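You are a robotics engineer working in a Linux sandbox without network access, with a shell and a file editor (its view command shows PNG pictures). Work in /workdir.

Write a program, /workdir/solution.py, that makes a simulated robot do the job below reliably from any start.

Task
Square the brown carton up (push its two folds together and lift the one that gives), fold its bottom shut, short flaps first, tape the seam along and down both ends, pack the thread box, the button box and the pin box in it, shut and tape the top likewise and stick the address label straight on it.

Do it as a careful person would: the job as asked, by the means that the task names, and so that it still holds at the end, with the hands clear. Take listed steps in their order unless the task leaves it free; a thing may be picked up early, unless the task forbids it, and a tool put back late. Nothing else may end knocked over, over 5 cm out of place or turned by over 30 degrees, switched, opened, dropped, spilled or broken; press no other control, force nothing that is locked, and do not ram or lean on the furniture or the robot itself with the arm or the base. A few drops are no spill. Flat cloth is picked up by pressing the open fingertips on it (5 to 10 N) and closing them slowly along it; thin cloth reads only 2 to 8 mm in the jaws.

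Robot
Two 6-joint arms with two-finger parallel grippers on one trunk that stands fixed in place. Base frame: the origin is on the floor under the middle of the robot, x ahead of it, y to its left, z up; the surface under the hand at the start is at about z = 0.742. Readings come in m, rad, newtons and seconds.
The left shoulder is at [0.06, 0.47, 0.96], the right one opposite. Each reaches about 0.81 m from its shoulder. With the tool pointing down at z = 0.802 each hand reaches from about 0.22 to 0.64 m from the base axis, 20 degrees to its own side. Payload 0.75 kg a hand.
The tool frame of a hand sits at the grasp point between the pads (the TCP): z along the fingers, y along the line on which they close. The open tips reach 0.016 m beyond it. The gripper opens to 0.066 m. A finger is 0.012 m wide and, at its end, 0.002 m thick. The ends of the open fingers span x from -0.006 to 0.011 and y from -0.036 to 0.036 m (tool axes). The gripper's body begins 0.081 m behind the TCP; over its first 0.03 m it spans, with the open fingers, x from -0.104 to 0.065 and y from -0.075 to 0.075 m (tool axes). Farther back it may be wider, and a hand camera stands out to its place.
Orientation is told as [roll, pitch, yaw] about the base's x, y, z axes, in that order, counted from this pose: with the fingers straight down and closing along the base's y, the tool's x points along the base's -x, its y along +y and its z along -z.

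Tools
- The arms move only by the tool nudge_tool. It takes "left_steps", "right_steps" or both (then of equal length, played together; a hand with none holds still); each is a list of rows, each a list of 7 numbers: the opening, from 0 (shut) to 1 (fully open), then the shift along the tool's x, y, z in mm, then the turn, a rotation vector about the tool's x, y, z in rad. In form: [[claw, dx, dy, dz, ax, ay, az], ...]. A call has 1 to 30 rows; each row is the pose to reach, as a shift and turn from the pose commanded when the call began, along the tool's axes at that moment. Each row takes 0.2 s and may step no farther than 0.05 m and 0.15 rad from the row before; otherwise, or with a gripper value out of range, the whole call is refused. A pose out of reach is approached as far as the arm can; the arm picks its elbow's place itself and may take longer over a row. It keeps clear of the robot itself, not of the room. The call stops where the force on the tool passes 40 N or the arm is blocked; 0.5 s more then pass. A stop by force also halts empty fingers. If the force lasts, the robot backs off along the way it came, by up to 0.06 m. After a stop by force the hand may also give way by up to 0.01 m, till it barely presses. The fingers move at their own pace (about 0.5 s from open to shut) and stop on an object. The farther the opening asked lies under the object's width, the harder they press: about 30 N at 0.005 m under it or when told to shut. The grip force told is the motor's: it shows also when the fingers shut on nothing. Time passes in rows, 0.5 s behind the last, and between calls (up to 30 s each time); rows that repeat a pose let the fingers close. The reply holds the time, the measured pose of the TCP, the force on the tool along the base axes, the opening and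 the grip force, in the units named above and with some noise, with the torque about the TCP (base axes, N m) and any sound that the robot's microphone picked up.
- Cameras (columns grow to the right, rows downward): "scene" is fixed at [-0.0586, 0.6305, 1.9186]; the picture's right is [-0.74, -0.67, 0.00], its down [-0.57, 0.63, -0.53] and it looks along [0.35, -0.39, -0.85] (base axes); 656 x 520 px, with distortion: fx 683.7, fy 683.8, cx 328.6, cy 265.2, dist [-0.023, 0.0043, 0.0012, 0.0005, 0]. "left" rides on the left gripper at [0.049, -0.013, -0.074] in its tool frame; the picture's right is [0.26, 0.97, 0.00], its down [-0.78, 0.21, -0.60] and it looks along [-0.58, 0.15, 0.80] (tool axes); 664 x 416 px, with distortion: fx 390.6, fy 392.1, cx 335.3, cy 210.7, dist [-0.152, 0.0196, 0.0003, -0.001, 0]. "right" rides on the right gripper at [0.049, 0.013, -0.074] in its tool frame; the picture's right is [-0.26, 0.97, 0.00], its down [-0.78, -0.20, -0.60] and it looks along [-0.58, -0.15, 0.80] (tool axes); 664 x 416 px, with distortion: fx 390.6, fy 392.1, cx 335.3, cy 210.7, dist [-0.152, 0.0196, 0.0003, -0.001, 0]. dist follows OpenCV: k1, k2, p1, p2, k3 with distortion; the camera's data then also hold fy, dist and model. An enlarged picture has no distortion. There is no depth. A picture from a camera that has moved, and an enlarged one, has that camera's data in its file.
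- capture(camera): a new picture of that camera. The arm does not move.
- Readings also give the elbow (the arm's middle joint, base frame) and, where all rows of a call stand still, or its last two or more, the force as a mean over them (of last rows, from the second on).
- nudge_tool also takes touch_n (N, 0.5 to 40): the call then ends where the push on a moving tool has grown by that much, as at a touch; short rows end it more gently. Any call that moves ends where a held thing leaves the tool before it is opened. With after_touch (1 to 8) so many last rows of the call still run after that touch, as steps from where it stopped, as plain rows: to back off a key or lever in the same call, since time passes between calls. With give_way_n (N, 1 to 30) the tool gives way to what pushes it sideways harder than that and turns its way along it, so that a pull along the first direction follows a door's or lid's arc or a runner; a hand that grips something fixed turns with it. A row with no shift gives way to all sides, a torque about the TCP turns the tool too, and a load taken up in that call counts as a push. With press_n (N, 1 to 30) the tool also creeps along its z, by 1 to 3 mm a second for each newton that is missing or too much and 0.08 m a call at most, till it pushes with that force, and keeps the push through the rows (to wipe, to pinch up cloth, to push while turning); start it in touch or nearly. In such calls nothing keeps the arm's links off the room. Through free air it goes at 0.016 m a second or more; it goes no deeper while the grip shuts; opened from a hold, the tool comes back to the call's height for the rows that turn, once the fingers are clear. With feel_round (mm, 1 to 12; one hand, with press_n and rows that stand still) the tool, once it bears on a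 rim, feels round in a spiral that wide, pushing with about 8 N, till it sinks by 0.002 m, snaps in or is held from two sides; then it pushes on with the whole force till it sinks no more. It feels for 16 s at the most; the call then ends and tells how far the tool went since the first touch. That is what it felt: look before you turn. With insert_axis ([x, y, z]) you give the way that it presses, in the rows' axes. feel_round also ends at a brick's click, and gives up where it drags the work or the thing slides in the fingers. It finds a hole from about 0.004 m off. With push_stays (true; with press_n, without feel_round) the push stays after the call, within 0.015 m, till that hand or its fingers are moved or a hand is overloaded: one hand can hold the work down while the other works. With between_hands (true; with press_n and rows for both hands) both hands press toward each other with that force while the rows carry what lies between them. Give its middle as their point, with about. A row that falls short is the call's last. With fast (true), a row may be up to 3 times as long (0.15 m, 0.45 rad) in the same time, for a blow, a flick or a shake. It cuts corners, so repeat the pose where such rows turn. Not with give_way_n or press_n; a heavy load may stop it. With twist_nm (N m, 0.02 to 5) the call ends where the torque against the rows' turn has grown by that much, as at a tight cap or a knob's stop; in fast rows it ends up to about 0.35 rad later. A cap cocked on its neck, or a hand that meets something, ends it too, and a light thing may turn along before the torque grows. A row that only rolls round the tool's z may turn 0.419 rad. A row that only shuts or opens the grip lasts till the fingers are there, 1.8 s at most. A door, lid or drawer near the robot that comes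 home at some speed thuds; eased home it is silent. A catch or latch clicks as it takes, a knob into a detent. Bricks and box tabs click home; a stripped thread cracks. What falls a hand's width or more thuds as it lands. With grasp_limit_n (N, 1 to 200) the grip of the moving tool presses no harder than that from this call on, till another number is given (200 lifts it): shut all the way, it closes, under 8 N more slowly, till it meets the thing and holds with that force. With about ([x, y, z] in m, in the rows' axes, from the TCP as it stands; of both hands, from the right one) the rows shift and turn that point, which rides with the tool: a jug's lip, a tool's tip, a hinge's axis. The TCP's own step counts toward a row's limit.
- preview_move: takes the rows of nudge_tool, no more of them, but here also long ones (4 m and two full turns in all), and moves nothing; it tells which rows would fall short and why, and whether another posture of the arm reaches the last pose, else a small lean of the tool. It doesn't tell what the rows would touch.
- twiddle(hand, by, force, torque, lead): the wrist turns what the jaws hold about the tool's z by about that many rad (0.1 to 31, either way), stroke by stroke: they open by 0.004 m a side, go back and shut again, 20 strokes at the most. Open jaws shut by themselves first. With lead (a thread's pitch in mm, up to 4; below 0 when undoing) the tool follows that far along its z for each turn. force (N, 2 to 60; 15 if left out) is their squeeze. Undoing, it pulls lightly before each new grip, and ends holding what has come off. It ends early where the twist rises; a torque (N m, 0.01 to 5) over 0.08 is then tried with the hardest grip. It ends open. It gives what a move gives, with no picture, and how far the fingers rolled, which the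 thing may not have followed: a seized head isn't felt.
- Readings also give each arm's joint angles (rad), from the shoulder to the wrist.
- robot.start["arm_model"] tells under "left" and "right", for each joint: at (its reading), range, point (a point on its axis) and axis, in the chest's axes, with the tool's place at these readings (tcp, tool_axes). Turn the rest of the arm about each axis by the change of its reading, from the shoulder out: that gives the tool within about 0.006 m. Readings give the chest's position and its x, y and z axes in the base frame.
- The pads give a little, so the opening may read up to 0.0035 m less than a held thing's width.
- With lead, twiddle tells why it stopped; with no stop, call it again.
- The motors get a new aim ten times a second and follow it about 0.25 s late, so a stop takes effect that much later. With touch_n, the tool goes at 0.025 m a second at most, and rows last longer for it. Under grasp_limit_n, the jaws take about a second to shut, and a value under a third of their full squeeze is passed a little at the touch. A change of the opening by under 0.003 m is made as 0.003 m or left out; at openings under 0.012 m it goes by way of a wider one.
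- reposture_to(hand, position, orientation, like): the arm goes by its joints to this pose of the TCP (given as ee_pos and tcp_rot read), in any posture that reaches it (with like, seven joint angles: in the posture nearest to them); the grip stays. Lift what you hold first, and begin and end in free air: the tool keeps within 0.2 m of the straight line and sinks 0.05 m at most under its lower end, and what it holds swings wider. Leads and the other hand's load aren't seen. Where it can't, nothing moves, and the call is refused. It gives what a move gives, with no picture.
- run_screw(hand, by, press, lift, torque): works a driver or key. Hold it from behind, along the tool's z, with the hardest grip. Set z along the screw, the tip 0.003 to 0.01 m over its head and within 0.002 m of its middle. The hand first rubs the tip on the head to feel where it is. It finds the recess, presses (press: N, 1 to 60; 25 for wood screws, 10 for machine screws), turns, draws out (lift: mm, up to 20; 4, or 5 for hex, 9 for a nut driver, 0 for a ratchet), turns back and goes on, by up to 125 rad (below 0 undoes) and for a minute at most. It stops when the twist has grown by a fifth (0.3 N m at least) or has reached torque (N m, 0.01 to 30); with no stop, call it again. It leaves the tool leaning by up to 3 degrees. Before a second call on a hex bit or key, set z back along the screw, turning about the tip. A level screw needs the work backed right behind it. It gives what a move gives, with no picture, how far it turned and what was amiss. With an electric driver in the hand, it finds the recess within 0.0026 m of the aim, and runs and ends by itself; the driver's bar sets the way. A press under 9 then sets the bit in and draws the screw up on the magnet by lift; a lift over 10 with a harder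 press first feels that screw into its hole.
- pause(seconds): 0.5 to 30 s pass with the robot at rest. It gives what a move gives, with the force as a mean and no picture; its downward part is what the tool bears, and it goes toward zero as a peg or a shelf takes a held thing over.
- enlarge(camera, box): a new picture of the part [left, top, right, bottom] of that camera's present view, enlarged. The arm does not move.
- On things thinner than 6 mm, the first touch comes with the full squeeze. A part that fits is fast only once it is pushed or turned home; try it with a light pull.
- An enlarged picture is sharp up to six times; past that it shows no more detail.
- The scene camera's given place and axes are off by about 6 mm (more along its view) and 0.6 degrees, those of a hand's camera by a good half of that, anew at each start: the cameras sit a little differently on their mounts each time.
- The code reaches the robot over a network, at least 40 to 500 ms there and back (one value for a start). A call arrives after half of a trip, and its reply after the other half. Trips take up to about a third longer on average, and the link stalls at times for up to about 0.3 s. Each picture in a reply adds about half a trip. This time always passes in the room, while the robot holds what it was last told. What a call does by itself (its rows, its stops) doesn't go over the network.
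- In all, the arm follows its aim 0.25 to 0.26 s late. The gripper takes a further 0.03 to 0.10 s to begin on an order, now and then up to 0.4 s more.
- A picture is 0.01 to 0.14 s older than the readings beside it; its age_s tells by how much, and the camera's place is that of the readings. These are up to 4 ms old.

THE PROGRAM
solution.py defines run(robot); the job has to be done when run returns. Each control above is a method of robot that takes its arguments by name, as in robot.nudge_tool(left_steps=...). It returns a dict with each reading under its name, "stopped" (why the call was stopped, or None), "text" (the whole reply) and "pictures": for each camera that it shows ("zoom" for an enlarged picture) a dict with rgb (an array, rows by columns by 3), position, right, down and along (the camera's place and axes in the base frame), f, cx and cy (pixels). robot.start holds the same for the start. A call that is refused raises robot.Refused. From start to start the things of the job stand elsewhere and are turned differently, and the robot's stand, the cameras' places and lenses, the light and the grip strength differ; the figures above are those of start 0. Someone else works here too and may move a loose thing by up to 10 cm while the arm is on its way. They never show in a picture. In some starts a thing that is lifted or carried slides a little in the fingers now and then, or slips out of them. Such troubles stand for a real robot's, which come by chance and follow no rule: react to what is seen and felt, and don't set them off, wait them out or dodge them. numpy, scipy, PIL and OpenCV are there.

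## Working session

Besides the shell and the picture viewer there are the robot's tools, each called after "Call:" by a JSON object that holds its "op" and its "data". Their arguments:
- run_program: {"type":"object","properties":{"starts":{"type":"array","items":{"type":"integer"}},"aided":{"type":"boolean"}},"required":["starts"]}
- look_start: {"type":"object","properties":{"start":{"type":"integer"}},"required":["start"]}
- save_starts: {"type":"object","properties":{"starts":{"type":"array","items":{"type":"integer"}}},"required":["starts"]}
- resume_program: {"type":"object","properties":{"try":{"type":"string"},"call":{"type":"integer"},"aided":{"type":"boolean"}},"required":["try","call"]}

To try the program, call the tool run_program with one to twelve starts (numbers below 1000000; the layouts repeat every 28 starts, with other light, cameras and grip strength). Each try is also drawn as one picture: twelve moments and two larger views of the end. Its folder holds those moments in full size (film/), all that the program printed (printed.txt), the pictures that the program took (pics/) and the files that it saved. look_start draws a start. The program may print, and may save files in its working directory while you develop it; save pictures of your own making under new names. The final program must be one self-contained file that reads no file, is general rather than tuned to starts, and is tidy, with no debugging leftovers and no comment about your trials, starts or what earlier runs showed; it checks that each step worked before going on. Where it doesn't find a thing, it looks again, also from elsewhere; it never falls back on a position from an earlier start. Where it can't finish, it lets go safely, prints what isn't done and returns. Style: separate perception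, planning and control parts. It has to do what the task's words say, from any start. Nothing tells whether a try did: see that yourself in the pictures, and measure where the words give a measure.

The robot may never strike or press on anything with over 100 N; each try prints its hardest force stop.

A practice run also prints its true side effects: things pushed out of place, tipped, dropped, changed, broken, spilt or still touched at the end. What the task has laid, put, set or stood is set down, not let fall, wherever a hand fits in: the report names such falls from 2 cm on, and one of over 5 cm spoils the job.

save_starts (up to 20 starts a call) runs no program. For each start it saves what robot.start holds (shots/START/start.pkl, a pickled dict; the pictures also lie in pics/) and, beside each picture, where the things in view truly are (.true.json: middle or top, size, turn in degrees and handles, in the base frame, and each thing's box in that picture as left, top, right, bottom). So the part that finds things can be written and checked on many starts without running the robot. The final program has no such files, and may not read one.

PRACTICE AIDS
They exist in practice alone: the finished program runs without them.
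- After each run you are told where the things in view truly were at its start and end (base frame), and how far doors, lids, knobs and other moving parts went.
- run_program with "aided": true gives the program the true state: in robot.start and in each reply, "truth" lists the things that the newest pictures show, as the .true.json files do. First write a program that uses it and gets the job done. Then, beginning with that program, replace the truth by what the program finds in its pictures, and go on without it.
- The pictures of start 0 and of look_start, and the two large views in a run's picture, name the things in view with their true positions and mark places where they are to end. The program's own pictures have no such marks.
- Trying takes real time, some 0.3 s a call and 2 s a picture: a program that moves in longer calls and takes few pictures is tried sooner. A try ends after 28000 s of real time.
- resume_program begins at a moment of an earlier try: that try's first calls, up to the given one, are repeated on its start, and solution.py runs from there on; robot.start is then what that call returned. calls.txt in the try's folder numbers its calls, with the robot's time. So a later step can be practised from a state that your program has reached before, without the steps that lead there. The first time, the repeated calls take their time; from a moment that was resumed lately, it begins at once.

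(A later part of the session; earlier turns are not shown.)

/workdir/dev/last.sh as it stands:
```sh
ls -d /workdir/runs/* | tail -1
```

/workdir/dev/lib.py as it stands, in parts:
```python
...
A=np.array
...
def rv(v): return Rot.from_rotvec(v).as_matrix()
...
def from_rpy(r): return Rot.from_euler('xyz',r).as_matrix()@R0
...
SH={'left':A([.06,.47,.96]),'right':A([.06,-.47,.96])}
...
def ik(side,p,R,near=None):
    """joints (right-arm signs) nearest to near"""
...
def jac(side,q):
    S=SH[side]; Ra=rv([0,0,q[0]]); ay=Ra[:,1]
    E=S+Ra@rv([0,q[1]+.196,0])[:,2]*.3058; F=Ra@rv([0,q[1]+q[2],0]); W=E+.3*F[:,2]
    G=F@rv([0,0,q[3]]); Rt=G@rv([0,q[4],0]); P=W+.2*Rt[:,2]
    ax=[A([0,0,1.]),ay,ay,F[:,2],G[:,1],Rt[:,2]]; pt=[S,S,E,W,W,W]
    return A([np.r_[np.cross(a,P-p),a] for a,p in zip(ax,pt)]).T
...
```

Call:
{"op": "run_program", "data": {"starts": [15], "aided": true}}

```text
start 15: the program crashed; ended at 15 s after 6 calls; force stops 0; side effects: none; picture: runs/011_start15/film.png
truly, at the start (base frame, m): brown carton middle [0.463, 0.07, 0.744], turned -90.0 degrees; thread box middle [0.415, 0.301, 0.757], turned -29.0 degrees; brown carton inside top [0.421, 0.07, 0.815], turned -90.0 degrees; button box middle [0.637, 0.262, 0.756], turned -46.0 degrees; pin box middle [0.379, 0.451, 0.753], turned -121.0 degrees; address label middle [0.354, -0.325, 0.815], turned -98.0 degrees; brown carton back bottom flap middle [0.378, -0.07, 0.753], turned to 0.0 degrees (shut 90.0, open 0.0); brown carton left bottom flap middle [0.383, 0.1, 0.75], turned to 0.0 degrees (shut 90.0, open 0.0); brown carton front bottom flap middle [0.379, 0.07, 0.744], turned to 0.0 degrees (shut 90.0, open 0.0); brown carton back wall middle [0.462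, -0.07, 0.753], turned to 178.0 degrees (shut 90.0, open 0.0); brown carton left wall middle [0.463, 0.1, 0.75], turned to 2.0 degrees (shut 90.0, open 0.0); brown carton left top flap middle [0.543, 0.099, 0.75], turned to 0.0 degrees (shut 90.0, open 0.0); brown carton back top flap middle [0.546, -0.071, 0.753], turned to 0.0 degrees (shut 90.0, open 0.0); brown carton front top flap middle [0.547, 0.069, 0.744], turned to 0.0 degrees (shut 90.0, open 0.0); label feeder middle [0.386, -0.329, 0.777], turned -98.0 degrees
truly, at the end (base frame, m): brown carton middle [0.463, 0.07, 0.744], turned -90.0 degrees; thread box middle [0.415, 0.301, 0.757], turned -29.0 degrees; brown carton inside top [0.421, 0.07, 0.815], turned -90.0 degrees; button box middle [0.637, 0.262, 0.756], turned -46.0 degrees; pin box middle [0.379, 0.451, 0.753], turned -121.0 degrees; address label middle [0.354, -0.325, 0.815], turned -98.0 degrees; label feeder middle [0.386, -0.329, 0.777], turned -98.0 degrees; brown carton back bottom flap middle [0.378, -0.07, 0.753], turned to 0.0 degrees (shut 90.0, open 0.0); brown carton right wall middle [0.462, -0.1, 0.746], turned to 2.0 degrees (shut 90.0, open 0.0); brown carton back wall middle [0.462, -0.07, 0.753], turned to 178.0 degrees (shut 90.0, open 0.0); brown carton left wall middle [0.463, 0.1, 0.75], turned to 2.0 degrees (shut 90.0, open 0.0); brown carton left top flap middle [0.543, 0.099, 0.75], turned to 0.0 degrees (shut 90.0, open 0.0); brown carton left bottom flap middle [0.383, 0.1, 0.75], turned to 0.0 degrees (shut 90.0, open 0.0); brown carton right top flap middle [0.542, -0.101, 0.746], turned to -0.0 degrees (shut 90.0, open 0.0); brown carton front top flap middle [0.547, 0.069, 0.744], turned to 0.0 degrees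 (shut 90.0, open 0.0); brown carton front bottom flap middle [0.379, 0.07, 0.744], turned to 0.0 degrees (shut 90.0, open 0.0)
truly, parts that move: brown carton back bottom flap turns from 90 (shut) to 0 (open) degrees: 0 at the start, 0 to 0 on the way, 0 at the end; brown carton left bottom flap turns from 90 (shut) to 0 (open) degrees: 0 at the start, 0 to 0 on the way, 0 at the end; brown carton front bottom flap turns from 90 (shut) to 0 (open) degrees: 0 at the start, 0 to 0 on the way, 0 at the end; brown carton back wall turns from 90 (shut) to 0 (open) degrees: 178 at the start, 178 to 178 on the way, 178 at the end; brown carton left wall turns from 90 (shut) to 0 (open) degrees: 2 at the start, 2 to 2 on the way, 2 at the end; brown carton left top flap turns from 90 (shut) to 0 (open) degrees: 0 at the start, 0 to 0 on the way, 0 at the end; brown carton back top flap turns from 90 (shut) to 0 (open) degrees: 0 at the start, 0 to 0 on the way, 0 at the end; brown carton front top flap turns from 90 (shut) to 0 (open) degrees: 0 at the start, 0 to 0 on the way, 0 at the end
Traceback (most recent call last):
  File "solution.py", line 10, in run
    b.go(**{h:(P[h]+rng.uniform(-.06,.06,3)*[1.5,1,1],ori((-60 if h=='left' else 60)+rng.uniform(-30,30),rng.uniform(10,60),rng.uniform(-60,60)),0) for h in SH},hold=4)
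    ~~~~^^^^^^^^^^^^^^^^^^^^^^^^^^^^^^^^^^^^^^^^^^^^^^^^^^^^^^^^^^^^^^^^^^^^^^^^^^^^^^^^^^^^^^^^^^^^^^^^^^^^^^^^^^^^^^^^^^^^^^^^^^^^^^^^^^^^^^^^^^^^^^^^^^^^^^^^^^^^^^^^
  File "/workdir/dev/lib.py", line 81, in go
    if q2 is None or (q2<LO).any() or (q2>HI).any(): raise RuntimeError(f'{h} unreachable row {i}/{len(path[h])} {p} {q2}')
                                                     ^^^^^^^^^^^^^^^^^^^^^^^^^^^^^^^^^^^^^^^^^^^^^^^^^^^^^^^^^^^^^^^^^^^^^^
RuntimeError: right unreachable row 0/14 [ 0.4323 -0.2217  0.9377] [ 0.4518  0.2305  1.7313  3.5106 -1.003  -4.1699]
```

```bash
cd /workdir && dev/L | sed 's/Kbf.*lw/lw/' ; cat > dev/fitk.py <<'E'
import sys,re,os; R_=sys.argv[1]; os.chdir('/tmp'); sys.path.insert(0,'/workdir/dev')
from lib import *
f=open(R_+'/trace.pkl','rb'); D=[]
while 1:
    try: D.append(pickle.load(f))
    except EOFError: break
for h in SH:
    X=[];Y=[];S=[]
    for (n,k,cmd,r),(n2,k2,cmd2,r2) in zip(D,D[1:]):
        if r['stopped']: continue
        q=A(r[h+'_joint angles'])[[0,1,3,4,5,6]]*(A([-1,1,1,-1,1,-1]) if h=='left' else 1)
        p,R=A(r[h+'_ee_pos']),from_rpy(r[h+'_tcp_rot']); qi=ik(h,p,R,q); qc=ik(h,*cmd2[h],q)
        X.append(qi-qc); Y.append(jac(h,q).T@np.r_[r[h+'_contact_force'],r[h+'_wrist_torque']]); S.append(qi-q)
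    X,Y,S=A(X),A(Y),A(S); print(h,'ik-q',S.mean(0),S.std(0))
    for j in range(6):
        c=np.polyfit(X[:,j],Y[:,j],1); print(j,c,'res',np.std(Y[:,j]-np.polyval(c,X[:,j])).round(3),'free tau',np.percentile(Y[:24,j],[5,25,75,95]).round(2),'dq',np.percentile(X[:24,j],[5,25,75,95]).round(4))
E
python3 dev/fitk.py $(bash dev/last.sh);  dev/V 3 .66 . 18
```

```text
/workdir/runs/011_start15
[1] rep l p[0.4149 0.2019 0.9431] e[-5  2 -7] r[ 1.   1.2 -0.1] F[-9.2  6.6 -0.9] g0.066 | r p[ 0.3477 -0.0562  1.0294] e[0 0 0] r[-0.9  0.5  0.3] F[6.1 7.  4.3] g0.066 | 
[2] rep l p[0.4158 0.2016 0.9434] e[-4  2 -7] r[ 0.9  1.1 -0.1] F[-8.1  5.7 -1. ] g0.066 | r p[ 0.4191 -0.2005  0.9361] e[ -1  -1 -14] r[-1.2  1.6 -0.1] F[11.3  8.8 -0.5] g0.066 | 
   fast joint right 16 [ 0.6672  0.0446  2.3464  2.6804  0.0453 -2.4728] [ 0.6895  0.0441  2.3432  1.3641 -0.0252 -1.0298]
   fast joint right 0 [ 0.672  0.068  2.344  2.566  0.    -2.243] [ 0.6459  0.0539  2.325   1.5018  0.0456 -1.306 ]
   ! 5 ["right hand out of reach, approached as far as the arm can: row 1 (row 1: the arm can't take that pose from thi"]
   fast joint left 0 [-0.414  0.33   1.71  -1.058  0.794  1.658] [-0.6135 -0.0333  1.9604 -0.0611  0.4853  0.2812]
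   fast joint right 0 [ 0.672  0.068  2.342  2.536  0.005 -2.264] [ 0.3969  0.2547  1.8605  0.6669  0.7535 -1.6144]
   ! 6 ["right hand out of reach, approached as far as the arm can: row 1 (row 1: the arm can't take that pose from thi"]
   fast joint left 0 [-0.374  0.349  1.658 -1.009  0.915  1.6  ] [-0.3256 -0.0529  1.9956 -0.7223  0.8594  0.8468]
left ik-q [ 0.0004 -0.0008  0.0002 -0.0003  0.0006 -0.0001] [0.0008 0.001  0.0016 0.0012 0.0017 0.0013]
0 [ 8.5696 -0.5059] res 0.606 free tau [-1.13 -0.51  1.01  1.62] dq [-0.0049 -0.002   0.1347  0.2412]
1 [1.606 1.281] res 1.239 free tau [0.02 0.77 2.3  2.78] dq [0.007  0.0173 0.1847 0.3084]
2 [15.7169  1.9666] res 0.238 free tau [-1.39  0.06  2.2   2.46] dq [-0.2121 -0.1123  0.0149  0.0168]
3 [0.7354 0.5876] res 0.005 free tau [-0.26  0.12  0.59  0.59] dq [-1.1542 -0.6401  0.0041  0.0054]
4 [-6.4143  0.5725] res 0.534 free tau [-1.48 -0.87  0.6   1.15] dq [-0.0102 -0.0055  0.1742  0.3133]
5 [-0.0113 -0.0555] res 0.021 free tau [-0.08 -0.08 -0.05 -0.03] dq [-0.0007  0.0008  0.8242  1.4814]
right ik-q [-0.0006 -0.0004 -0.0003  0.1018  0.0009 -0.1013] [0.0004 0.0004 0.0012 0.1347 0.0021 0.1342]
0 [-3.9994  0.1989] res 1.074 free tau [-1.05 -1.03  0.27  1.29] dq [-0.016  -0.0084  0.1469  0.2636]
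1 [-1.6202  0.4262] res 0.665 free tau [-0.3   0.2   1.    1.13] dq [-0.1813 -0.0992  0.0132  0.021 ]
2 [-0.8043  1.0008] res 0.874 free tau [0.01 0.27 1.34 1.93] dq [0.0014 0.0071 0.2356 0.4127]
3 [ 0.3957 -0.5789] res 0.041 free tau [-0.53 -0.26  0.07  0.08] dq [0.1411 0.7424 1.6327 1.7436]
4 [1.335 0.593] res 0.575 free tau [-0.35 -0.23  0.62  1.17] dq [-0.6419 -0.3576  0.0105  0.0207]
5 [-0.0772 -0.0293] res 0.051 free tau [-0.06 -0.01  0.07  0.07] dq [-1.3984 -0.976  -0.2241 -0.0451]Traceback (most recent call last):
  File "/workdir/dev/mont.py", line 6, in <module>
    w=max(i.width for i in ims); h=max(i.height for i in ims)
ValueError: max() iterable argument is empty
```

View /workdir/view/a.png

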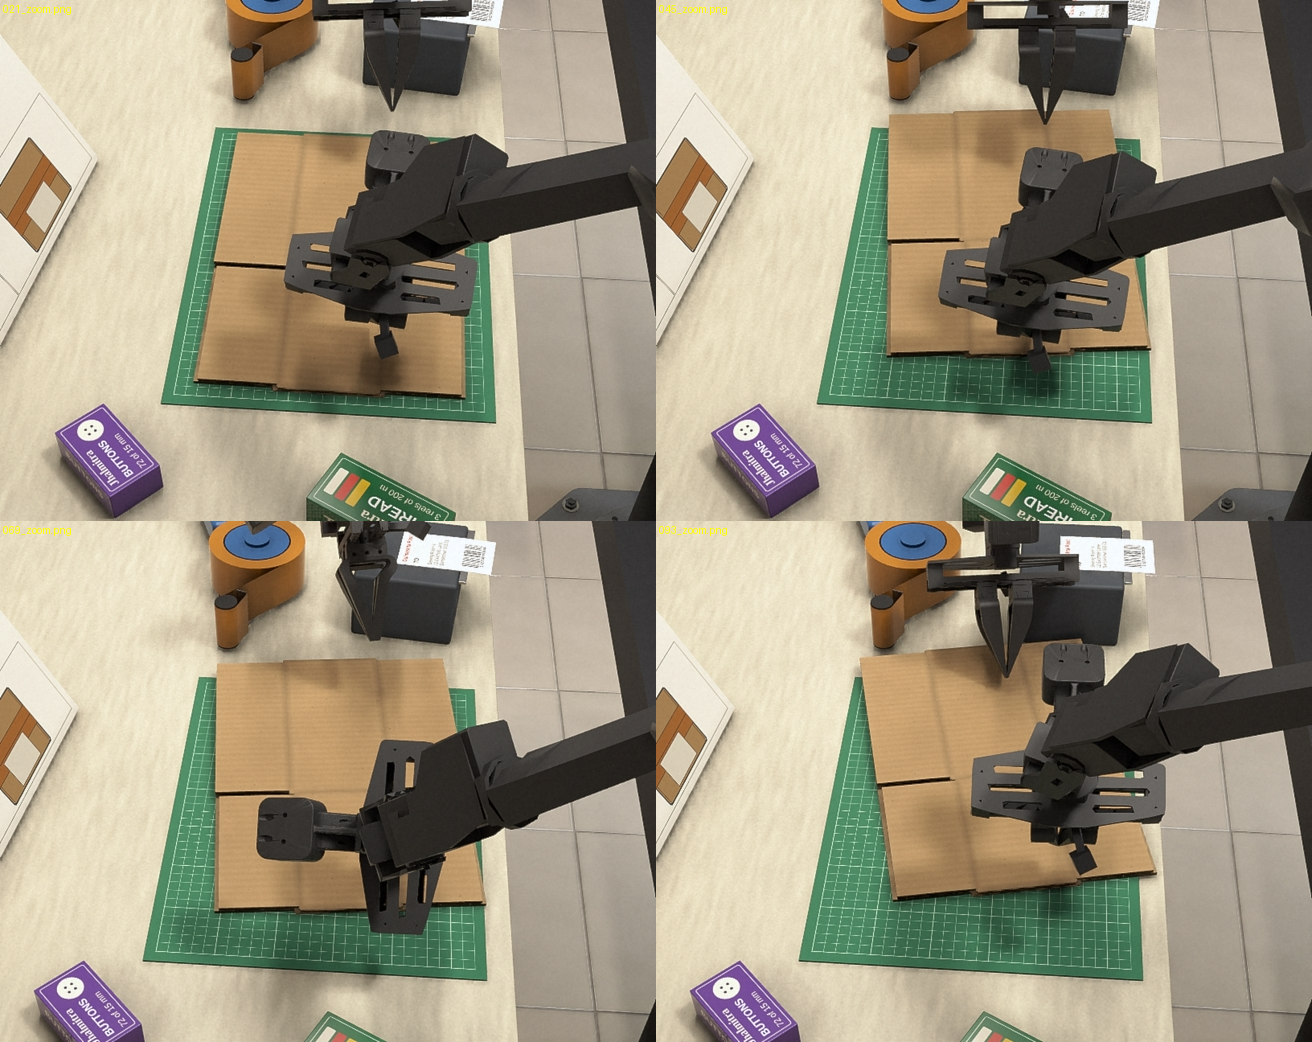

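```bash
cd /workdir && sed -i 's/rng.uniform(10,60),rng.uniform(-60,60)/rng.uniform(0,35),rng.uniform(-40,40)/; s/\[.42,.2,.95\]/[.44,.15,.97]/; s/\[.42,-.2,.95\]/[.44,-.15,.97]/; s/uniform(-.06,.06,3)\*\[1.5,1,1\]/uniform(-.04,.04,3)/; s/(-90,50,0,.88)/(-90,40,0,.9)/' solution.py
```

```text
(no output)
```

Call:
{"op": "run_program", "data": {"starts": [15], "aided": true}}

```text
start 15: the program ran to its end; ended at 116 s after 61 calls; force stops 0; side effects: none; picture: runs/012_start15/film.png
truly, at the start (base frame, m): brown carton middle [0.463, 0.07, 0.744], turned -90.0 degrees; thread box middle [0.415, 0.301, 0.757], turned -29.0 degrees; brown carton inside top [0.421, 0.07, 0.815], turned -90.0 degrees; button box middle [0.637, 0.262, 0.756], turned -46.0 degrees; pin box middle [0.379, 0.451, 0.753], turned -121.0 degrees; address label middle [0.354, -0.325, 0.815], turned -98.0 degrees; brown carton back bottom flap middle [0.378, -0.07, 0.753], turned to 0.0 degrees (shut 90.0, open 0.0); brown carton left bottom flap middle [0.383, 0.1, 0.75], turned to 0.0 degrees (shut 90.0, open 0.0); brown carton front bottom flap middle [0.379, 0.07, 0.744], turned to 0.0 degrees (shut 90.0, open 0.0); brown carton back wall middle [0.462, -0.07, 0.753], turned to 178.0 degrees (shut 90.0, open 0.0); brown carton left wall middle [0.463, 0.1, 0.75], turned to 2.0 degrees (shut 90.0, open 0.0); brown carton left top flap middle [0.543, 0.099, 0.75], turned to 0.0 degrees (shut 90.0, open 0.0); brown carton back top flap middle [0.546, -0.071, 0.753], turned to 0.0 degrees (shut 90.0, open 0.0); brown carton front top flap middle [0.547, 0.069, 0.744], turned to 0.0 degrees (shut 90.0, open 0.0); label feeder middle [0.386, -0.329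, 0.777], turned -98.0 degrees
truly, at the end (base frame, m): brown carton middle [0.464, 0.068, 0.744], turned -92.0 degrees; thread box middle [0.415, 0.301, 0.757], turned -29.0 degrees; brown carton inside top [0.422, 0.07, 0.815], turned -92.0 degrees; button box middle [0.637, 0.262, 0.756], turned -46.0 degrees; pin box middle [0.379, 0.451, 0.753], turned -121.0 degrees; address label middle [0.354, -0.325, 0.815], turned -98.0 degrees; brown carton left bottom flap middle [0.386, 0.102, 0.75], turned to 0.0 degrees (shut 90.0, open 0.0); brown carton left wall middle [0.466, 0.098, 0.75], turned to 2.0 degrees (shut 90.0, open 0.0); brown carton right wall middle [0.457, -0.102, 0.746], turned to 2.0 degrees (shut 90.0, open 0.0); brown carton back wall middle [0.458, -0.072, 0.753], turned to 178.0 degrees (shut 90.0, open 0.0); brown carton back bottom flap middle [0.375, -0.068, 0.753], turned to 0.0 degrees (shut 90.0, open 0.0); brown carton front bottom flap middle [0.381, 0.072, 0.744], turned to 0.0 degrees (shut 90.0, open 0.0); label feeder middle [0.386, -0.329, 0.777], turned -98.0 degrees; brown carton right top flap middle [0.537, -0.105, 0.746], turned to -0.0 degrees (shut 90.0, open 0.0); brown carton left top flap middle [0.546, 0.095, 0.75], turned to 0.0 degrees (shut 90.0, open 0.0); brown carton back top flap middle [0.542, -0.075, 0.752], turned to 0.5 degrees (shut 90.0, open 0.0)
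truly, parts that move: brown carton back bottom flap turns from 90 (shut) to 0 (open) degrees: 0 at the start, 0 to 0 on the way, 0 at the end; brown carton left bottom flap turns from 90 (shut) to 0 (open) degrees: 0 at the start, 0 to 0 on the way, 0 at the end; brown carton front bottom flap turns from 90 (shut) to 0 (open) degrees: 0 at the start, 0 to 0 on the way, 0 at the end; brown carton back wall turns from 90 (shut) to 0 (open) degrees: 178 at the start, 178 to 178 on the way, 178 at the end; brown carton left wall turns from 90 (shut) to 0 (open) degrees: 2 at the start, 2 to 2 on the way, 2 at the end; brown carton left top flap turns from 90 (shut) to 0 (open) degrees: 0 at the start, 0 to 0 on the way, 0 at the end; brown carton back top flap turns from 90 (shut) to 0 (open) degrees: 0 at the start, 0 to 0.5 on the way, 0.5 at the end; brown carton front top flap turns from 90 (shut) to 0 (open) degrees: 0 at the start, 0 to 0.1 on the way, 0.1 at the end
```

```bash
cd /workdir && dev/L; python3 dev/fitk.py $(bash dev/last.sh);  dev/V 3 .66 . 18
```

```text
/workdir/runs/012_start15
[1] rep l p[0.4391 0.1533 0.9624] e[-1  3 -8] r[ 0.8  0.8 -0.1] F[-11.4  10.   -3.6] g0.066 | r p[ 0.3478 -0.0562  1.0294] e[0 0 0] r[-0.9  0.5  0.3] F[6.  6.9 4.2] g0.066 | 
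[2] rep l p[0.4393 0.153  0.9627] e[-1  3 -7] r[ 0.8  0.8 -0.1] F[-10.5   9.4  -2.4] g0.066 | r p[ 0.4411 -0.1526  0.953 ] e[  1  -3 -17] r[-1.3  1.7 -0.5] F[13.9 11.6  0.5] g0.066 | 
[28]  l p[0.4966 0.1317 0.771 ] e[-3  2 -4] r[0.3 0.7 0.1] F[-4.8  3.   6.5] g0.0 | r p[ 0.517  -0.1307  0.7707] e[-3 -1 -4] r[-0.6  0.8  0.1] F[-1.2 -0.3  3.9] g0.0 | 
[29]  l p[0.4985 0.1315 0.7704] e[-2  2  5] r[-0.2  0.5  0.4] F[-7.8  5.9 17.4] g0.0 | r p[ 0.5199 -0.1311  0.7695] e[ 0 -1  4] r[-0.1  0.3 -0.3] F[-3.  -2.4 13.3] g0.0 | 
[30]  l p[0.4995 0.1312 0.7702] e[-1  1  9] r[-0.4  0.5  0.6] F[-14.   10.7  23.4] g0.0 | r p[ 0.5212 -0.1313  0.7694] e[ 1 -1  8] r[ 0.1 -0.  -0.3] F[-8.7 -6.3 18.7] g0.0 | 
[31]  l p[0.5005 0.1312 0.7701] e[ 0  1 13] r[-0.4  0.2  0.6] F[-12.8  11.6  25.3] g0.0 | r p[ 0.5223 -0.1316  0.7692] e[ 2 -2 12] r[ 0.2 -0.1 -0.4] F[-10.7  -8.8  23.5] g0.0 | 
[32]  l p[0.5046 0.1307 0.77  ] e[ 1  1 13] r[-0.5 -0.   0.6] F[-19.8  13.6  24.6] g0.0 | r p[ 0.5261 -0.1319  0.7692] e[ 2 -2 12] r[ 0.3 -0.2 -0.7] F[-17.4 -12.2  22.8] g0.0 | 
[33]  l p[0.5041 0.1309 0.7703] e[ 8  1 13] r[-0.9 -1.1  0.7] F[ 5.4 -0.8 17.8] g0.0 | r p[ 0.5254 -0.1324  0.7696] e[ 9 -2 13] r[ 0.8 -1.2 -0.7] F[ 8.3  4.1 15. ] g0.0 | 
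[34]  l p[0.5037 0.1314 0.7702] e[ 4 -7 13] r[-1.  -1.   0.6] F[-1.5  0.4 17.4] g0.0 | r p[ 0.5278 -0.1315  0.7691] e[  8 -10  12] r[ 0.2 -0.4 -1. ] F[-15.7 -13.3  23.4] g0.0 | 
[35]  l p[0.508  0.1307 0.7703] e[ 8  9 13] r[-0.5 -0.7  1. ] F[-13.9  13.4  22.4] g0.0 | r p[ 0.5251 -0.1324  0.7696] e[ 5  6 13] r[ 1.1 -1.2 -0.5] F[ 7.3  5.1 15.2] g0.0 | 
[36]  l p[0.5049 0.1309 0.7707] e[5 1 1] r[-0.3 -0.6  0.6] F[11.3 -6.5  5.4] g0.0 | r p[ 0.5201 -0.1318  0.7699] e[ 0 -2  0] r[ 0.2 -0.1 -0.1] F[-8.3 -4.3  6.9] g0.0 | 
[37]  l p[0.4934 0.1337 0.7872] e[ -7   4 -18] r[1.2 1.7 0. ] F[ 8.3 -6.5 -6.3] g0.0 | r p[ 0.5101 -0.1353  0.779 ] e[-10  -5 -26] r[-1.6  2.6  0.3] F[ 2.3  1.4 -7.4] g0.0 | 
left ik-q [-0.0001 -0.0006  0.0001 -0.0003  0.0002 -0.0006] [0.0006 0.0009 0.0011 0.0013 0.001  0.0013]
0 [73.3191 -0.0241] res 0.482 free tau [-1.08 -0.14  0.36  0.56] dq [-0.005  -0.0024  0.0015  0.0035]
1 [162.6993  -2.746 ] res 2.403 free tau [-0.19  0.17  1.05  1.8 ] dq [0.002  0.0039 0.0291 0.0316]
2 [312.4482  -3.3154] res 1.77 free tau [-3.71 -3.15  3.74  4.32] dq [-0.0012  0.006   0.0162  0.0258]
3 [36.7632 -0.124 ] res 0.271 free tau [-0.18 -0.1   0.11  0.38] dq [-0.0028 -0.0001  0.0061  0.0077]
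4 [8.8736 0.2022] res 2.174 free tau [-2.84 -2.04  2.26  3.02] dq [-0.0091 -0.0038  0.001   0.0068]
5 [3.4748 0.0112] res 0.061 free tau [-0.07 -0.03  0.04  0.08] dq [-0.009  -0.005   0.0018  0.0054]
right ik-q [-0.0002 -0.0005  0.      0.0004  0.0001  0.0005] [0.0007 0.0009 0.0013 0.001  0.0013 0.0013]
0 [47.0908  0.161 ] res 0.36 free tau [-0.2  -0.01  0.35  0.52] dq [-0.0042 -0.0023  0.0035  0.0055]
1 [194.984   -3.0666] res 2.14 free tau [-1.2   0.25  1.    1.43] dq [0.0043 0.0067 0.0232 0.0324]
2 [287.3038  -1.5366] res 2.146 free tau [-3.49 -1.29  3.56  3.85] dq [-0.0019  0.0024  0.0109  0.0151]
3 [6.5346 0.0504] res 0.228 free tau [-0.32 -0.17  0.14  0.22] dq [-0.0123 -0.0045  0.0003  0.0043]
4 [63.4959  0.3448] res 1.825 free tau [-2.42 -0.51  2.25  2.58] dq [-0.0045 -0.0007  0.0047  0.0066]
5 [-0.1022 -0.0083] res 0.049 free tau [-0.1  -0.04  0.02  0.04] dq [-0.0101 -0.0022  0.0066  0.011 ]
```

View /workdir/view/a.png

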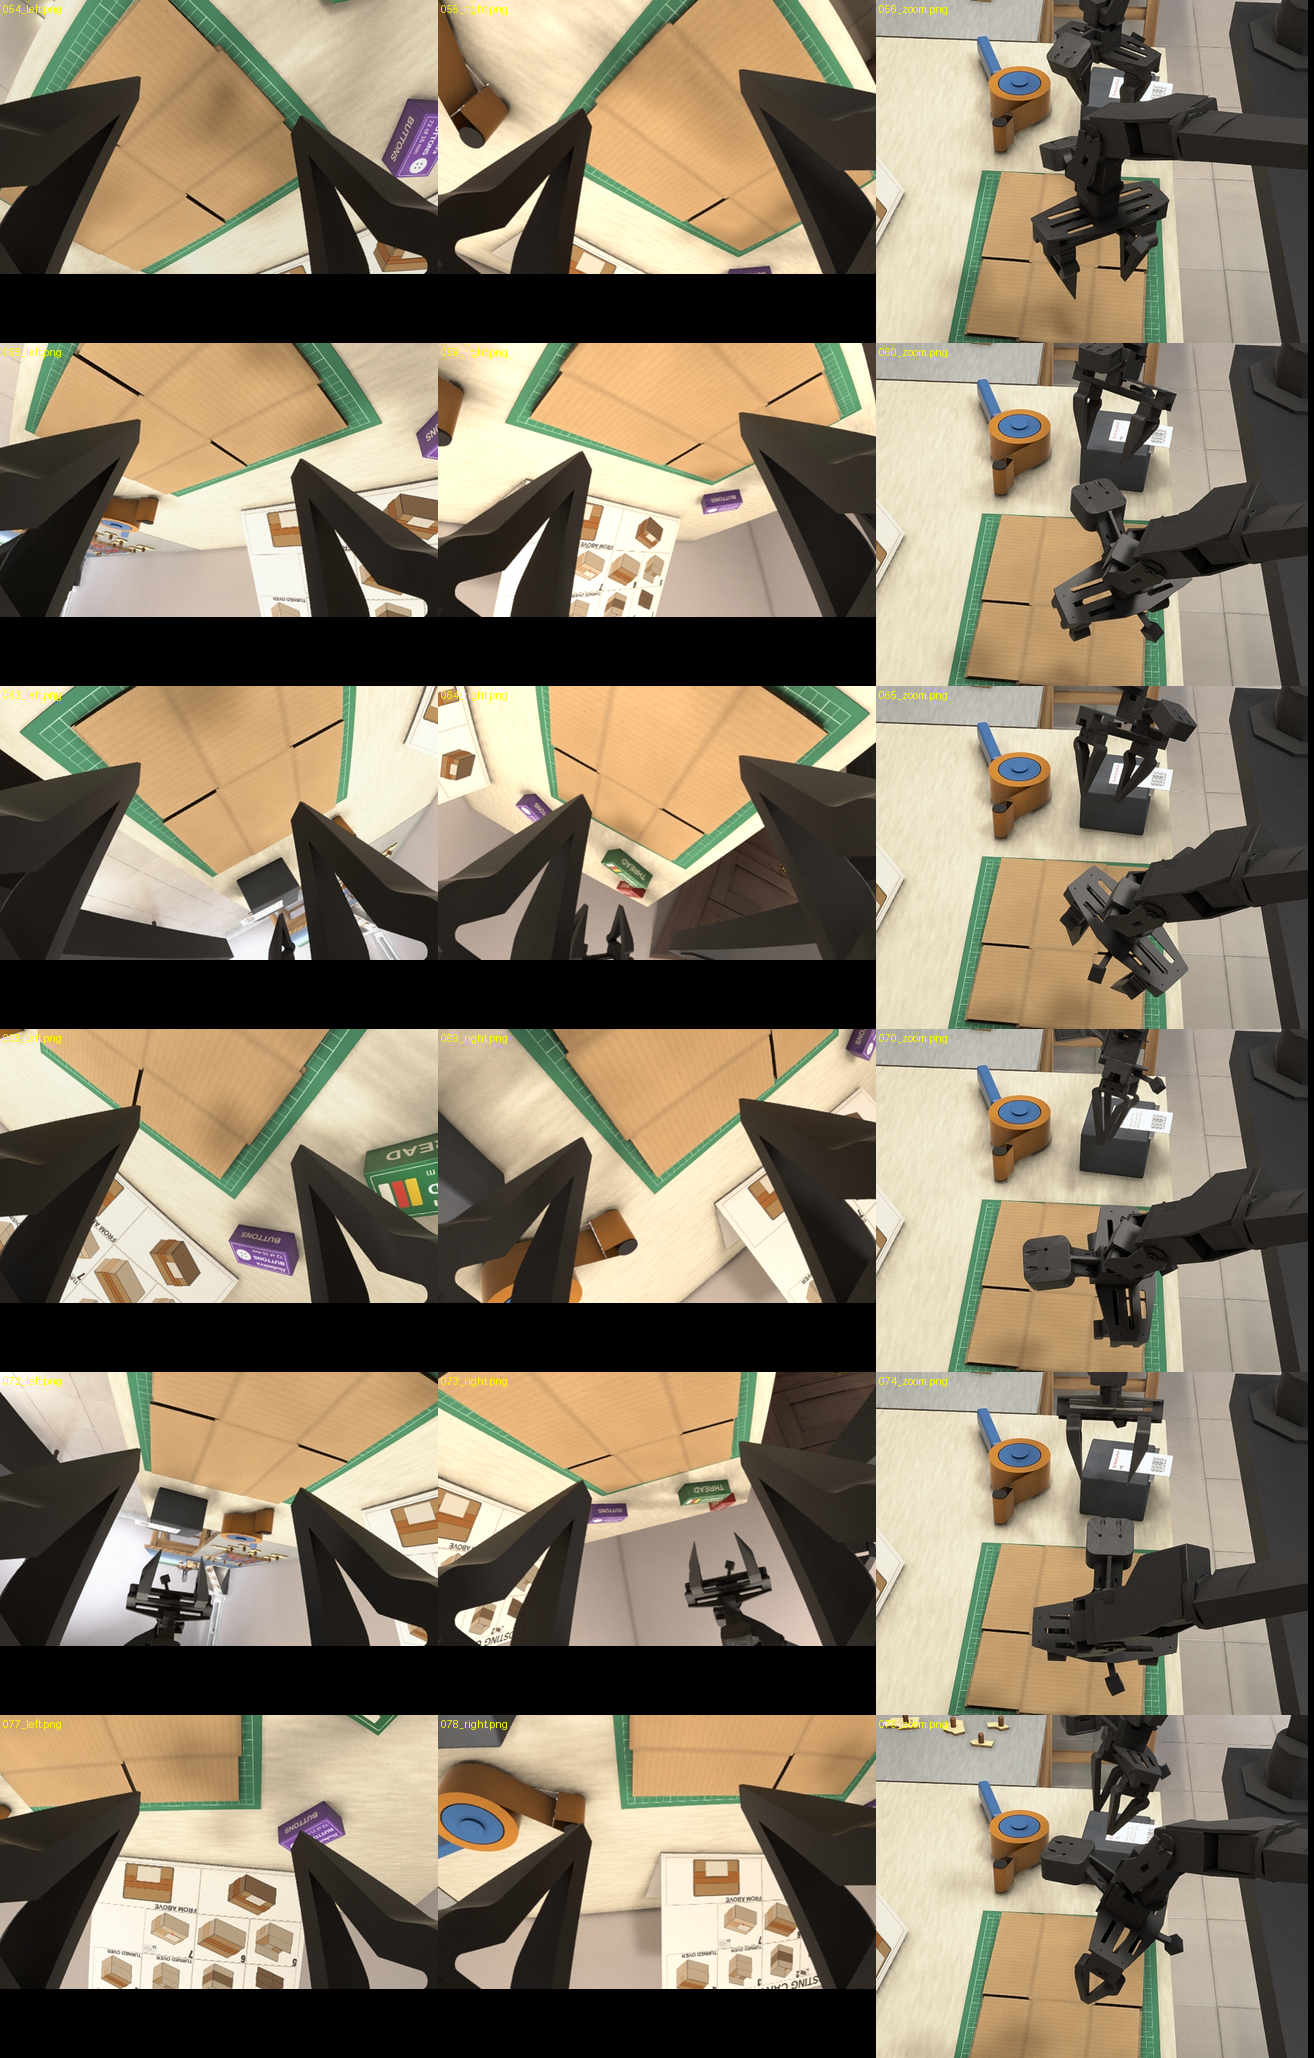

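```bash
cd /workdir && cat > dev/fitk.py <<'E'
import sys,re,os; R_=sys.argv[1]; os.chdir('/tmp'); sys.path.insert(0,'/workdir/dev')
from lib import *
f=open(R_+'/trace.pkl','rb'); D=[]
while 1:
    try: D.append(pickle.load(f))
    except EOFError: break
for h in SH:
    X=[];Q=[];S=[]
    for (n,k,cmd,r),(n2,k2,cmd2,r2) in zip(D,D[1:]):
        if r['stopped'] or r[h+'_ee_pos'][2]<.8: continue
        q=A(r[h+'_joint angles'])[[0,1,3,4,5,6]]*(A([-1,1,1,-1,1,-1]) if h=='left' else 1)
        qc=ik(h,*cmd2[h],q); p0,Ra=cmd[h]; rows=k[h+'_steps']; qs=A([ik(h,p0+Ra@A(w[1:4])/1000,Ra@rv(w[4:]),q) for w in [[0]*7]+rows])
        d=np.diff(qs,axis=0); d=d[np.abs(d).sum(1)>1e-6]
        X.append(q-qc); Q.append(q); S.append(d[-3:].sum(0))
    X,Q,S=A(X),A(Q),A(S)
    print(h)
    for x,q,s in list(zip(X,Q,S))[:14]: print(np.round(x*1000).astype(int),np.round(s*1000).astype(int),q.round(2))
E
python3 dev/fitk.py $(bash dev/last.sh)
```

```text
left
[-4  5 17  3 -8 -1] [  35   42  -29 -112   48  427] [-0.56  0.42  1.51 -0.49  0.99  1.79]
[ 4 21 13  1 -2  6] [  -7    0  -37   20   14 -162] [-0.58  0.42  1.35 -0.43  1.05  1.01]
[ 2 31  9 -3 -3  7] [ -47  -20    0  160   49 -311] [-0.73  0.28  1.47  0.09  1.01 -0.  ]
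[ 2 23 10  2 -7  3] [ 165  -35   49 -314  119  457] [-0.56  0.24  1.52 -0.22  1.13  0.45]
[-2 25  1  7  6 -1] [   9  -59  130 -126 -106  -26] [-0.55  0.12  1.77 -0.46  0.93  0.37]
[ 1  4 16  2  0 -4] [-32  62 -72  69  43  29] [-0.73  0.44  1.4  -0.04  1.15  0.48]
[-2 29  1  8  0 -1] [  95 -103  115 -126  -60  463] [-0.56  0.23  1.66 -0.23  0.97  1.36]
[ 3  7 14 -1 -2  5] [ -28   90 -169   40  197 -373] [-0.68  0.39  1.3   0.    1.4   0.24]
[-1 31 -3 -4  7  8] [  -2 -121  161    8 -154 -293] [-0.67  0.16  1.62 -0.02  1.09 -0.32]
[-3  4  9  8 -2 -4] [  43   42   -6 -165   31  336] [-0.57  0.2   1.67 -0.4   1.07  0.46]
[ 1  7 11  0  0  1] [ -80  120 -261  203  211 -294] [-0.71  0.36  1.27 -0.04  1.37 -0.08]
[ -5  19  13   8  -6 -10] [  68    9   94 -186 -158  452] [-0.56  0.32  1.62 -0.35  0.83  0.94]
[ 2 28  1  2 -1 -1] [ -39   -5   16  131   65 -166] [-0.65  0.3   1.65 -0.02  0.96  0.53]
[ -2   3  34   6 -17  -3] [   7  207 -470  -87  330  127] [-0.64  0.58  0.98 -0.17  1.45  0.78]
right
[ 1  6 17  1 -1 -6] [ -36   32  -35  112   56 -426] [ 0.57  0.36  1.47  0.46  1.07 -1.8 ]
[-2 24  3  3  3 -2] [  34    9    3 -129   30  458] [ 0.72  0.26  1.76 -0.04  0.74  0.3 ]
[ 5  4 15 -6 -3  2] [ -29   59 -109   33  124 -352] [ 0.59  0.38  1.5   0.23  1.04 -1.05]
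[-1  6 15  1 -4  0] [  42   54 -185 -130  276  376] [ 0.63  0.44  1.32  0.11  1.31 -0.68]
[-1 33  0 -2  7  8] [   1  -50   69   -3  -26 -350] [ 0.63  0.36  1.44  0.1   1.27 -1.37]
[ -5  19  10   4   4 -10] [ 49  13 -10 -96 -19 442] [ 0.81  0.3   1.59 -0.08  0.91  0.8 ]
[ 4 13  5 -5  3  7] [ -99   67 -164   93  161 -420] [ 0.6   0.39  1.31  0.14  1.16 -0.08]
[  6  14  -9 -15   7  17] [ -16   45   44  187  -77 -200] [ 0.56  0.48  1.46  0.58  0.9  -0.52]
[-3  9 13  2  2 -8] [  61   32 -125 -206  170  314] [0.68 0.49 1.28 0.12 1.15 0.15]
[ 3 29  4 -3  5  9] [  -4 -116  131  -55 -139 -287] [ 0.7   0.24  1.57 -0.07  0.86 -0.46]
[ 3  4 12 -1 -3 -5] [-62  76  -3 109  25 151] [ 0.6   0.34  1.57  0.1   0.89 -0.21]
[ 4 26 17 -5 -2  9] [ -29    1  -30  110   37 -411] [ 0.53  0.33  1.56  0.37  0.9  -1.28]
[-4 11  1 -4  4 -1] [ 63  20   2 -64 118 397] [ 0.7   0.31  1.59  0.09  1.11 -0.26]
[-1  8 10  0  4 -1] [  28  115 -296  -44  175  395] [0.75 0.48 1.15 0.02 1.37 0.41]
```

```bash
cd /workdir && cat > dev/lib.py <<'E'
import numpy as np, pickle, os, sys
from scipy.spatial.transform import Rotation as Rot
np.set_printoptions(precision=4,suppress=True,linewidth=200)
A=np.array
R0=np.diag([-1.,1,-1]); X,Y,Z=np.eye(3)
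def unit(v): v=A(v,float); return v/np.linalg.norm(v)
def rv(v): return Rot.from_rotvec(v).as_matrix()
def lg(R): return Rot.from_matrix(R).as_rotvec()
def Rz(a): return rv([0,0,np.radians(a)])
def Rx(a): return rv([np.radians(a),0,0])
def Ry(a): return rv([0,np.radians(a),0])
def from_rpy(r): return Rot.from_euler('xyz',r).as_matrix()@R0
def to_rpy(R): return Rot.from_matrix(R@R0).as_euler('xyz')
def ori(head,tilt,roll=0):
    """tool leaning by tilt from straight down, tip toward heading head; roll about own z"""
    return Rz(head)@Ry(-tilt)@R0@Rz(roll)
def zy(z,y):
    z=unit(z); y=unit(A(y,float)-z*np.dot(y,z)); return np.column_stack([np.cross(y,z),y,z])
SH={'left':A([.06,.47,.96]),'right':A([.06,-.47,.96])}
LO=A([-3.05,-1.815,.035,-3.05,-1.83,-3.05]); HI=A([3.05,1.2217,3.1,3.05,2.199,3.05])
def ik(side,p,R,near=None):
    w=A(p)-0.2*R[:,2]-SH[side]; az=np.arctan2(w[1],w[0]); r=np.hypot(w[0],w[1]); d=np.hypot(r,w[2])
    if d>0.6055: return None
    a=np.arctan2(r,w[2])-np.arccos((0.3058**2+d*d-.09)/(2*.3058*d))
    f=np.arctan2(r-.3058*np.sin(a),w[2]-.3058*np.cos(a))
    q1=a-.196; q3=f-q1
    M=(rv([0,0,az])@rv([0,f,0])).T@R
    e=A([np.arctan2(M[1,2],M[0,2]),np.arccos(np.clip(M[2,2],-1,1)),np.arctan2(M[2,1],-M[2,0])])
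    n=A([0,1,0.]) if near is None else near[3:]
    c=[n+(x-n+np.pi)%(2*np.pi)-np.pi for x in (e,A([e[0]+np.pi,-e[1],e[2]+np.pi]))]
    return np.r_[az,q1,q3,min(c,key=lambda x:np.abs(x-n).sum())]
def chain(side,q):
    S=SH[side]; Ra=rv([0,0,q[0]]); ay=Ra[:,1]
    E=S+Ra@rv([0,q[1]+.196,0])[:,2]*.3058; F=Ra@rv([0,q[1]+q[2],0]); W=E+.3*F[:,2]
    G=F@rv([0,0,q[3]]); Rt=G@rv([0,q[4],0]); P=W+.2*Rt[:,2]
    return A([Z,ay,ay,F[:,2],G[:,1],Rt[:,2]]),A([S,S,E,W,W,W]),P,Rt@rv([0,0,q[5]])
def fk(side,q): return chain(side,q)[2:]
def jac(side,q):
    ax,pt,P,R=chain(side,q); return np.c_[np.cross(ax,P-pt),ax].T
KP=A([75,380,400,65,170,30.]); FR=A([.003,.013,.007,.004,.005,.007])
def grav(side,q):
    ax,pt,P,R=chain(side,q); S,E,W=pt[0],pt[2],pt[3]; t=np.zeros(6)
    for m,c,n in ((.79,S+(E-S)*.69,2),(.73,E+(W-E)*.62,4),(.705,W+.1*R[:,2]-.008*R[:,0],6)):
        t[:n]+=(ax[:n]*np.cross(c-pt[:n],[0,0,-9.81*m])).sum(1)
    return t
LOG=open('log.txt','a',buffering=1); TR=open('trace.pkl','ab')
def log(*a): print(*a,file=LOG)
SKIP=('left_','right_','time_s','chest','left joints','right joints','stops so far')
class Bot:
    """aim: where the hand is meant to be (as read); cmd: pose commanded; push: force it is meant to exert"""
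    KEYS=('cmd','aim','grip','n','dir','push','mem')
    def __init__(s,robot,state=None):
        s.r=robot; s.last=robot.start; s.n=0; s.mem={}
        if state: s.__dict__.update(pickle.load(open(state,'rb')))
        else:
            s.cmd={h:(A(s.last[h+'_ee_pos']),R0.copy()) for h in SH}; s.grip={h:1. for h in SH}
            s.aim={h:s.pose(h) for h in SH}; s.dir={h:np.zeros(6) for h in SH}; s.push={h:np.zeros(3) for h in SH}
            s.mem['scene']=robot.start['pictures']['scene']
            for h in SH:
                q=s.q(h); p,R=fk(h,q-grav(h,q)/KP*.0); s.cmd[h]=(p,R0.copy())
    def save(s,name):
        pickle.dump({k:getattr(s,k) for k in s.KEYS},open(name+'.pkl','wb')); log('CKPT',name,'call',s.n)
    def call(s,name,**k):
        r=getattr(s.r,name)(**k); s.n+=1
        if 'left_ee_pos' in r: s.last=r
        if name=='nudge_tool': pickle.dump((s.n,k,s.cmd,{a:b for a,b in r.items() if a!='pictures'}),TR); TR.flush()
        return r
    def pose(s,h): return A(s.last[h+'_ee_pos']),from_rpy(s.last[h+'_tcp_rot'])
    def q(s,h): return A(s.last[h+'_joint angles'])[[0,1,3,4,5,6]]*(A([-1,1,1,-1,1,-1]) if h=='left' else 1)
    def force(s,h): return A(s.last[h+'_contact_force'])
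    def go(s,left=None,right=None,v=0.03,w=0.12,hold=0,**opt):
        """left/right: (p,R[,grip[,push]]) or list of these, of equal length"""
        W={h:(x if isinstance(x,list) else [x]) for h,x in (('left',left),('right',right)) if x is not None}
        cur={h:(*s.aim[h],s.grip[h],s.push[h]) for h in W}; path={h:[] for h in W}
        for i in range(len(next(iter(W.values())))):
            n=1; nx={}
            for h in W:
                t=tuple(W[h][i])+(None,)*3; nx[h]=tuple(c if a is None else A(a,float) for a,c in zip(t,cur[h]))
                n=max(n,*(int(np.ceil(x-1e-6)) for x in (np.linalg.norm(nx[h][0]-cur[h][0])/v,np.linalg.norm(lg(cur[h][1].T@nx[h][1]))/w,np.linalg.norm(nx[h][3]-cur[h][3])/4)))
            for h in W:
                (p0,Ra,g0,f0),(p1,Rb,g1,f1)=cur[h],nx[h]; d=lg(Ra.T@Rb)
                path[h]+=[(p0+(p1-p0)*k/n,Ra@rv(d*k/n),g1,f0+(f1-f0)*k/n) for k in range(1,n+1)]
            cur=nx
        C={}
        for h in W:
            path[h]+=[path[h][-1]]*hold; q=ik(h,*s.aim[h],s.q(h)); d=s.dir[h]; C[h]=[]; prev=s.cmd[h]
            for i,(p,R,g,f) in enumerate(path[h]):
                q2=ik(h,p,R,q)
                if q2 is None or (q2<LO).any() or (q2>HI).any(): raise RuntimeError(f'{h} unreachable row {i}/{len(path[h])} {p} {q2}')
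                if np.abs(q2-q).max()>.6: log('   fast joint',h,i,q,q2)
                d=np.clip(d+(q2-q)/.003,-1,1); q=q2
                pc,Rc=fk(h,q+(jac(h,q)[:3].T@f-grav(h,q))/KP+FR*d)
                e=pc-prev[0]; t=lg(prev[1].T@Rc); prev=(prev[0]+e*min(1,.049/max(1e-9,np.linalg.norm(e))),prev[1]@rv(t*min(1,.148/max(1e-9,np.linalg.norm(t)))))
                C[h].append((*prev,g,d))
        N=len(path[h]); k=int(np.ceil(N/30)); m=int(np.ceil(N/k))
        for a in range(0,N,m):
            kw=dict(opt)
            for h in W:
                p0,Ra=s.cmd[h]
                kw[h+'_steps']=[[float(g),*map(float,1000*Ra.T@(p-p0)),*map(float,lg(Ra.T@R))] for p,R,g,d in C[h][a:a+m]]
            r=s.call('nudge_tool',**kw)
            extra=[l[:130] for l in r['text'].split('\n') if not l.startswith(SKIP) and 'as much as was asked' not in l]
            if extra: log('   !',s.n,extra)
            for h in W:
                rows=C[h][a:a+m]; i=len(rows)-1
                if r['stopped'] or 'out of reach' in r['text']:
                    pm=s.pose(h)[0]; P=A([s.cmd[h][0]]+[x[0] for x in rows]); best=None
                    for j in range(len(rows)):
                        e=P[j+1]-P[j]; t=np.clip((pm-P[j])@e/max(e@e,1e-12),0,1); x=P[j]+t*e
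                        if best is None or np.linalg.norm(x-pm)<best[0]: best=(np.linalg.norm(x-pm),j,x)
                    i=best[1]; s.cmd[h]=(best[2],rows[i][1]); s.aim[h]=(pm,path[h][a+i][1]); s.push[h]=np.zeros(3)
                else: s.cmd[h]=rows[i][:2]; s.aim[h]=path[h][a+i][:2]; s.push[h]=path[h][a+i][3]
                s.grip[h]=rows[i][2]; s.dir[h]=rows[i][3]
            if 'commanded pose is now the measured' in r['text']:
                s.cmd={h:s.pose(h) for h in SH}; s.aim=dict(s.cmd); s.push={h:np.zeros(3) for h in SH}
            if r['stopped'] or 'out of reach' in r['text']: return r
        return r
    def by(s,h,d,**k): return s.go(**{h:(s.aim[h][0]+d,None)},**k)
    def touch(s,h,d,dist=.05,n=5):
        s.by(h,.004*unit(d)); r=s.by(h,dist*unit(d),touch_n=n,v=.004); return s.pose(h)[0] if r['stopped'] else None
    def show(s,tag='',*hs):
        o=f'[{s.n}] {tag} '
        for h in hs or SH:
            p,R=s.pose(h); o+=f"{h[0]} p{p} e{np.round((p-s.aim[h][0])*1000).astype(int)} r{np.round(np.degrees(lg(R@s.aim[h][1].T))).astype(int)} F{s.force(h).round().astype(int)} g{s.last[h+'_grip_width']*1000:.0f} | "
        log(o)
    def truth(s): return {t['name']:t for t in s.last.get('truth',[])}
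    def cap(s,c='scene'):
        r=s.call('capture',camera=c); s.last=dict(s.last,truth=r.get('truth',[])); return r['pictures'][c]
    def zoom(s,p,rad,c='scene',cam=None):
        cam=cam or s.mem['scene']; d=A(p)-cam['position']; z=d@cam['along']; u=cam['f']*(d@cam['right'])/z+cam['cx']; v=cam['f']*(d@cam['down'])/z+cam['cy']; k=cam['f']*rad/z
        H,Wd=cam['rgb'].shape[:2]
        r=s.call('enlarge',camera=c,box=[int(max(0,u-k*1.25)),int(max(0,v-k)),int(min(Wd,u+k*1.25)),int(min(H,v+k))]); s.last=dict(s.last,truth=r.get('truth',[])); return r['pictures']['zoom']
    def angles(s,tag=''):
        T=s.truth(); o=' '.join(f"{''.join(w[0] if w!='back' else 'K' for w in n.split()[2:])}={t['now']:.0f}" for n,t in sorted(T.items()) if 'now' in t and (abs(t['now'])>.9 and 'back wall' not in n))
        c=T.get('brown carton'); log('     ',tag,o, (c['centre'],c['yaw'],c['tilt']) if c else '')
def tip(p,R,d=0.016): return A(p,float)-d*R[:,2]
E
cat > solution.py <<'E'
import sys; sys.path.insert(0,'/workdir/dev')
from lib import *
def carton(b):
    b.cap(); c=b.truth()['brown carton']; C=A(c['centre']); C[2]=.742; return C,Rz(c['yaw'])[:,0],c['yaw']
def run(robot):
    b=Bot(robot); C,u,yaw=carton(b)
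    R=ori(-90,15); P=C+.03*u
    b.go(left=(P+.06*Z,R,1),right=([.4,-.25,1.],R0)); b.show('above'); b.by('left',-.02*Z); b.show('lower'); p=b.touch('left',-Z); b.show('touch')
    b.go(left=[(p,R,1,-4*Z),(p+[0,.05,0],R),(None,None,1,0*Z),(p+[0,.05,.05],R)],v=.01); b.show('dragged')
    b.save('dragged')
    for tl,tr,roll,hl,hr,who in ((22,8,0,0,.002,'right'),(22,42,0,0,.0005,'right'),(22,32,0,0,.0005,'right')):
        log('=====',tl,tr,roll,who)
        C,u,yaw=carton(b); b.angles()
        R={'left':ori(yaw,tl,-roll),'right':ori(yaw+180,tr,roll)}; sg={'left':1,'right':-1}
        P={'left':tip(C-.114*u,R['left']),'right':tip(C+.26*u,R['right'])}
        b.go(**{h:(P[h]+.06*Z,R[h],0) for h in SH}); b.go(**{h:(P[h]+.022*Z,R[h],0) for h in SH}); b.show('above')
        for h,dz in (('left',hl),('right',hr)):
            P[h][2]=b.touch(h,-Z)[2]+dz; b.go(**{h:(P[h],R[h])}); b.show('hover',h)
        P['right']-=.022*u; b.go(right=(P['right'],None),v=.004); b.show('met'); b.angles()
        for F,z in ((8,0),(16,0),(16,.01),(24,.01),(24,.025),(28,.04)):
            b.go(**{h:(P[h]+(z*Z if h==who else 0),R[h],0,sg[h]*F*u) for h in SH},v=.006)
            b.show(f'F{F} z{z}'); b.angles()
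            if b.truth()['brown carton left wall']['now']>6: b.zoom(C+.07*u,.25); return
        b.cap('left'); b.cap('right')
        b.go(**{h:[(P[h],R[h],0,0*Z),(P[h]-sg[h]*.01*u+.003*Z,R[h]),(P[h]-sg[h]*.01*u+.08*Z,R[h])] for h in SH},v=.02)
E
```

```text
(no output)
```

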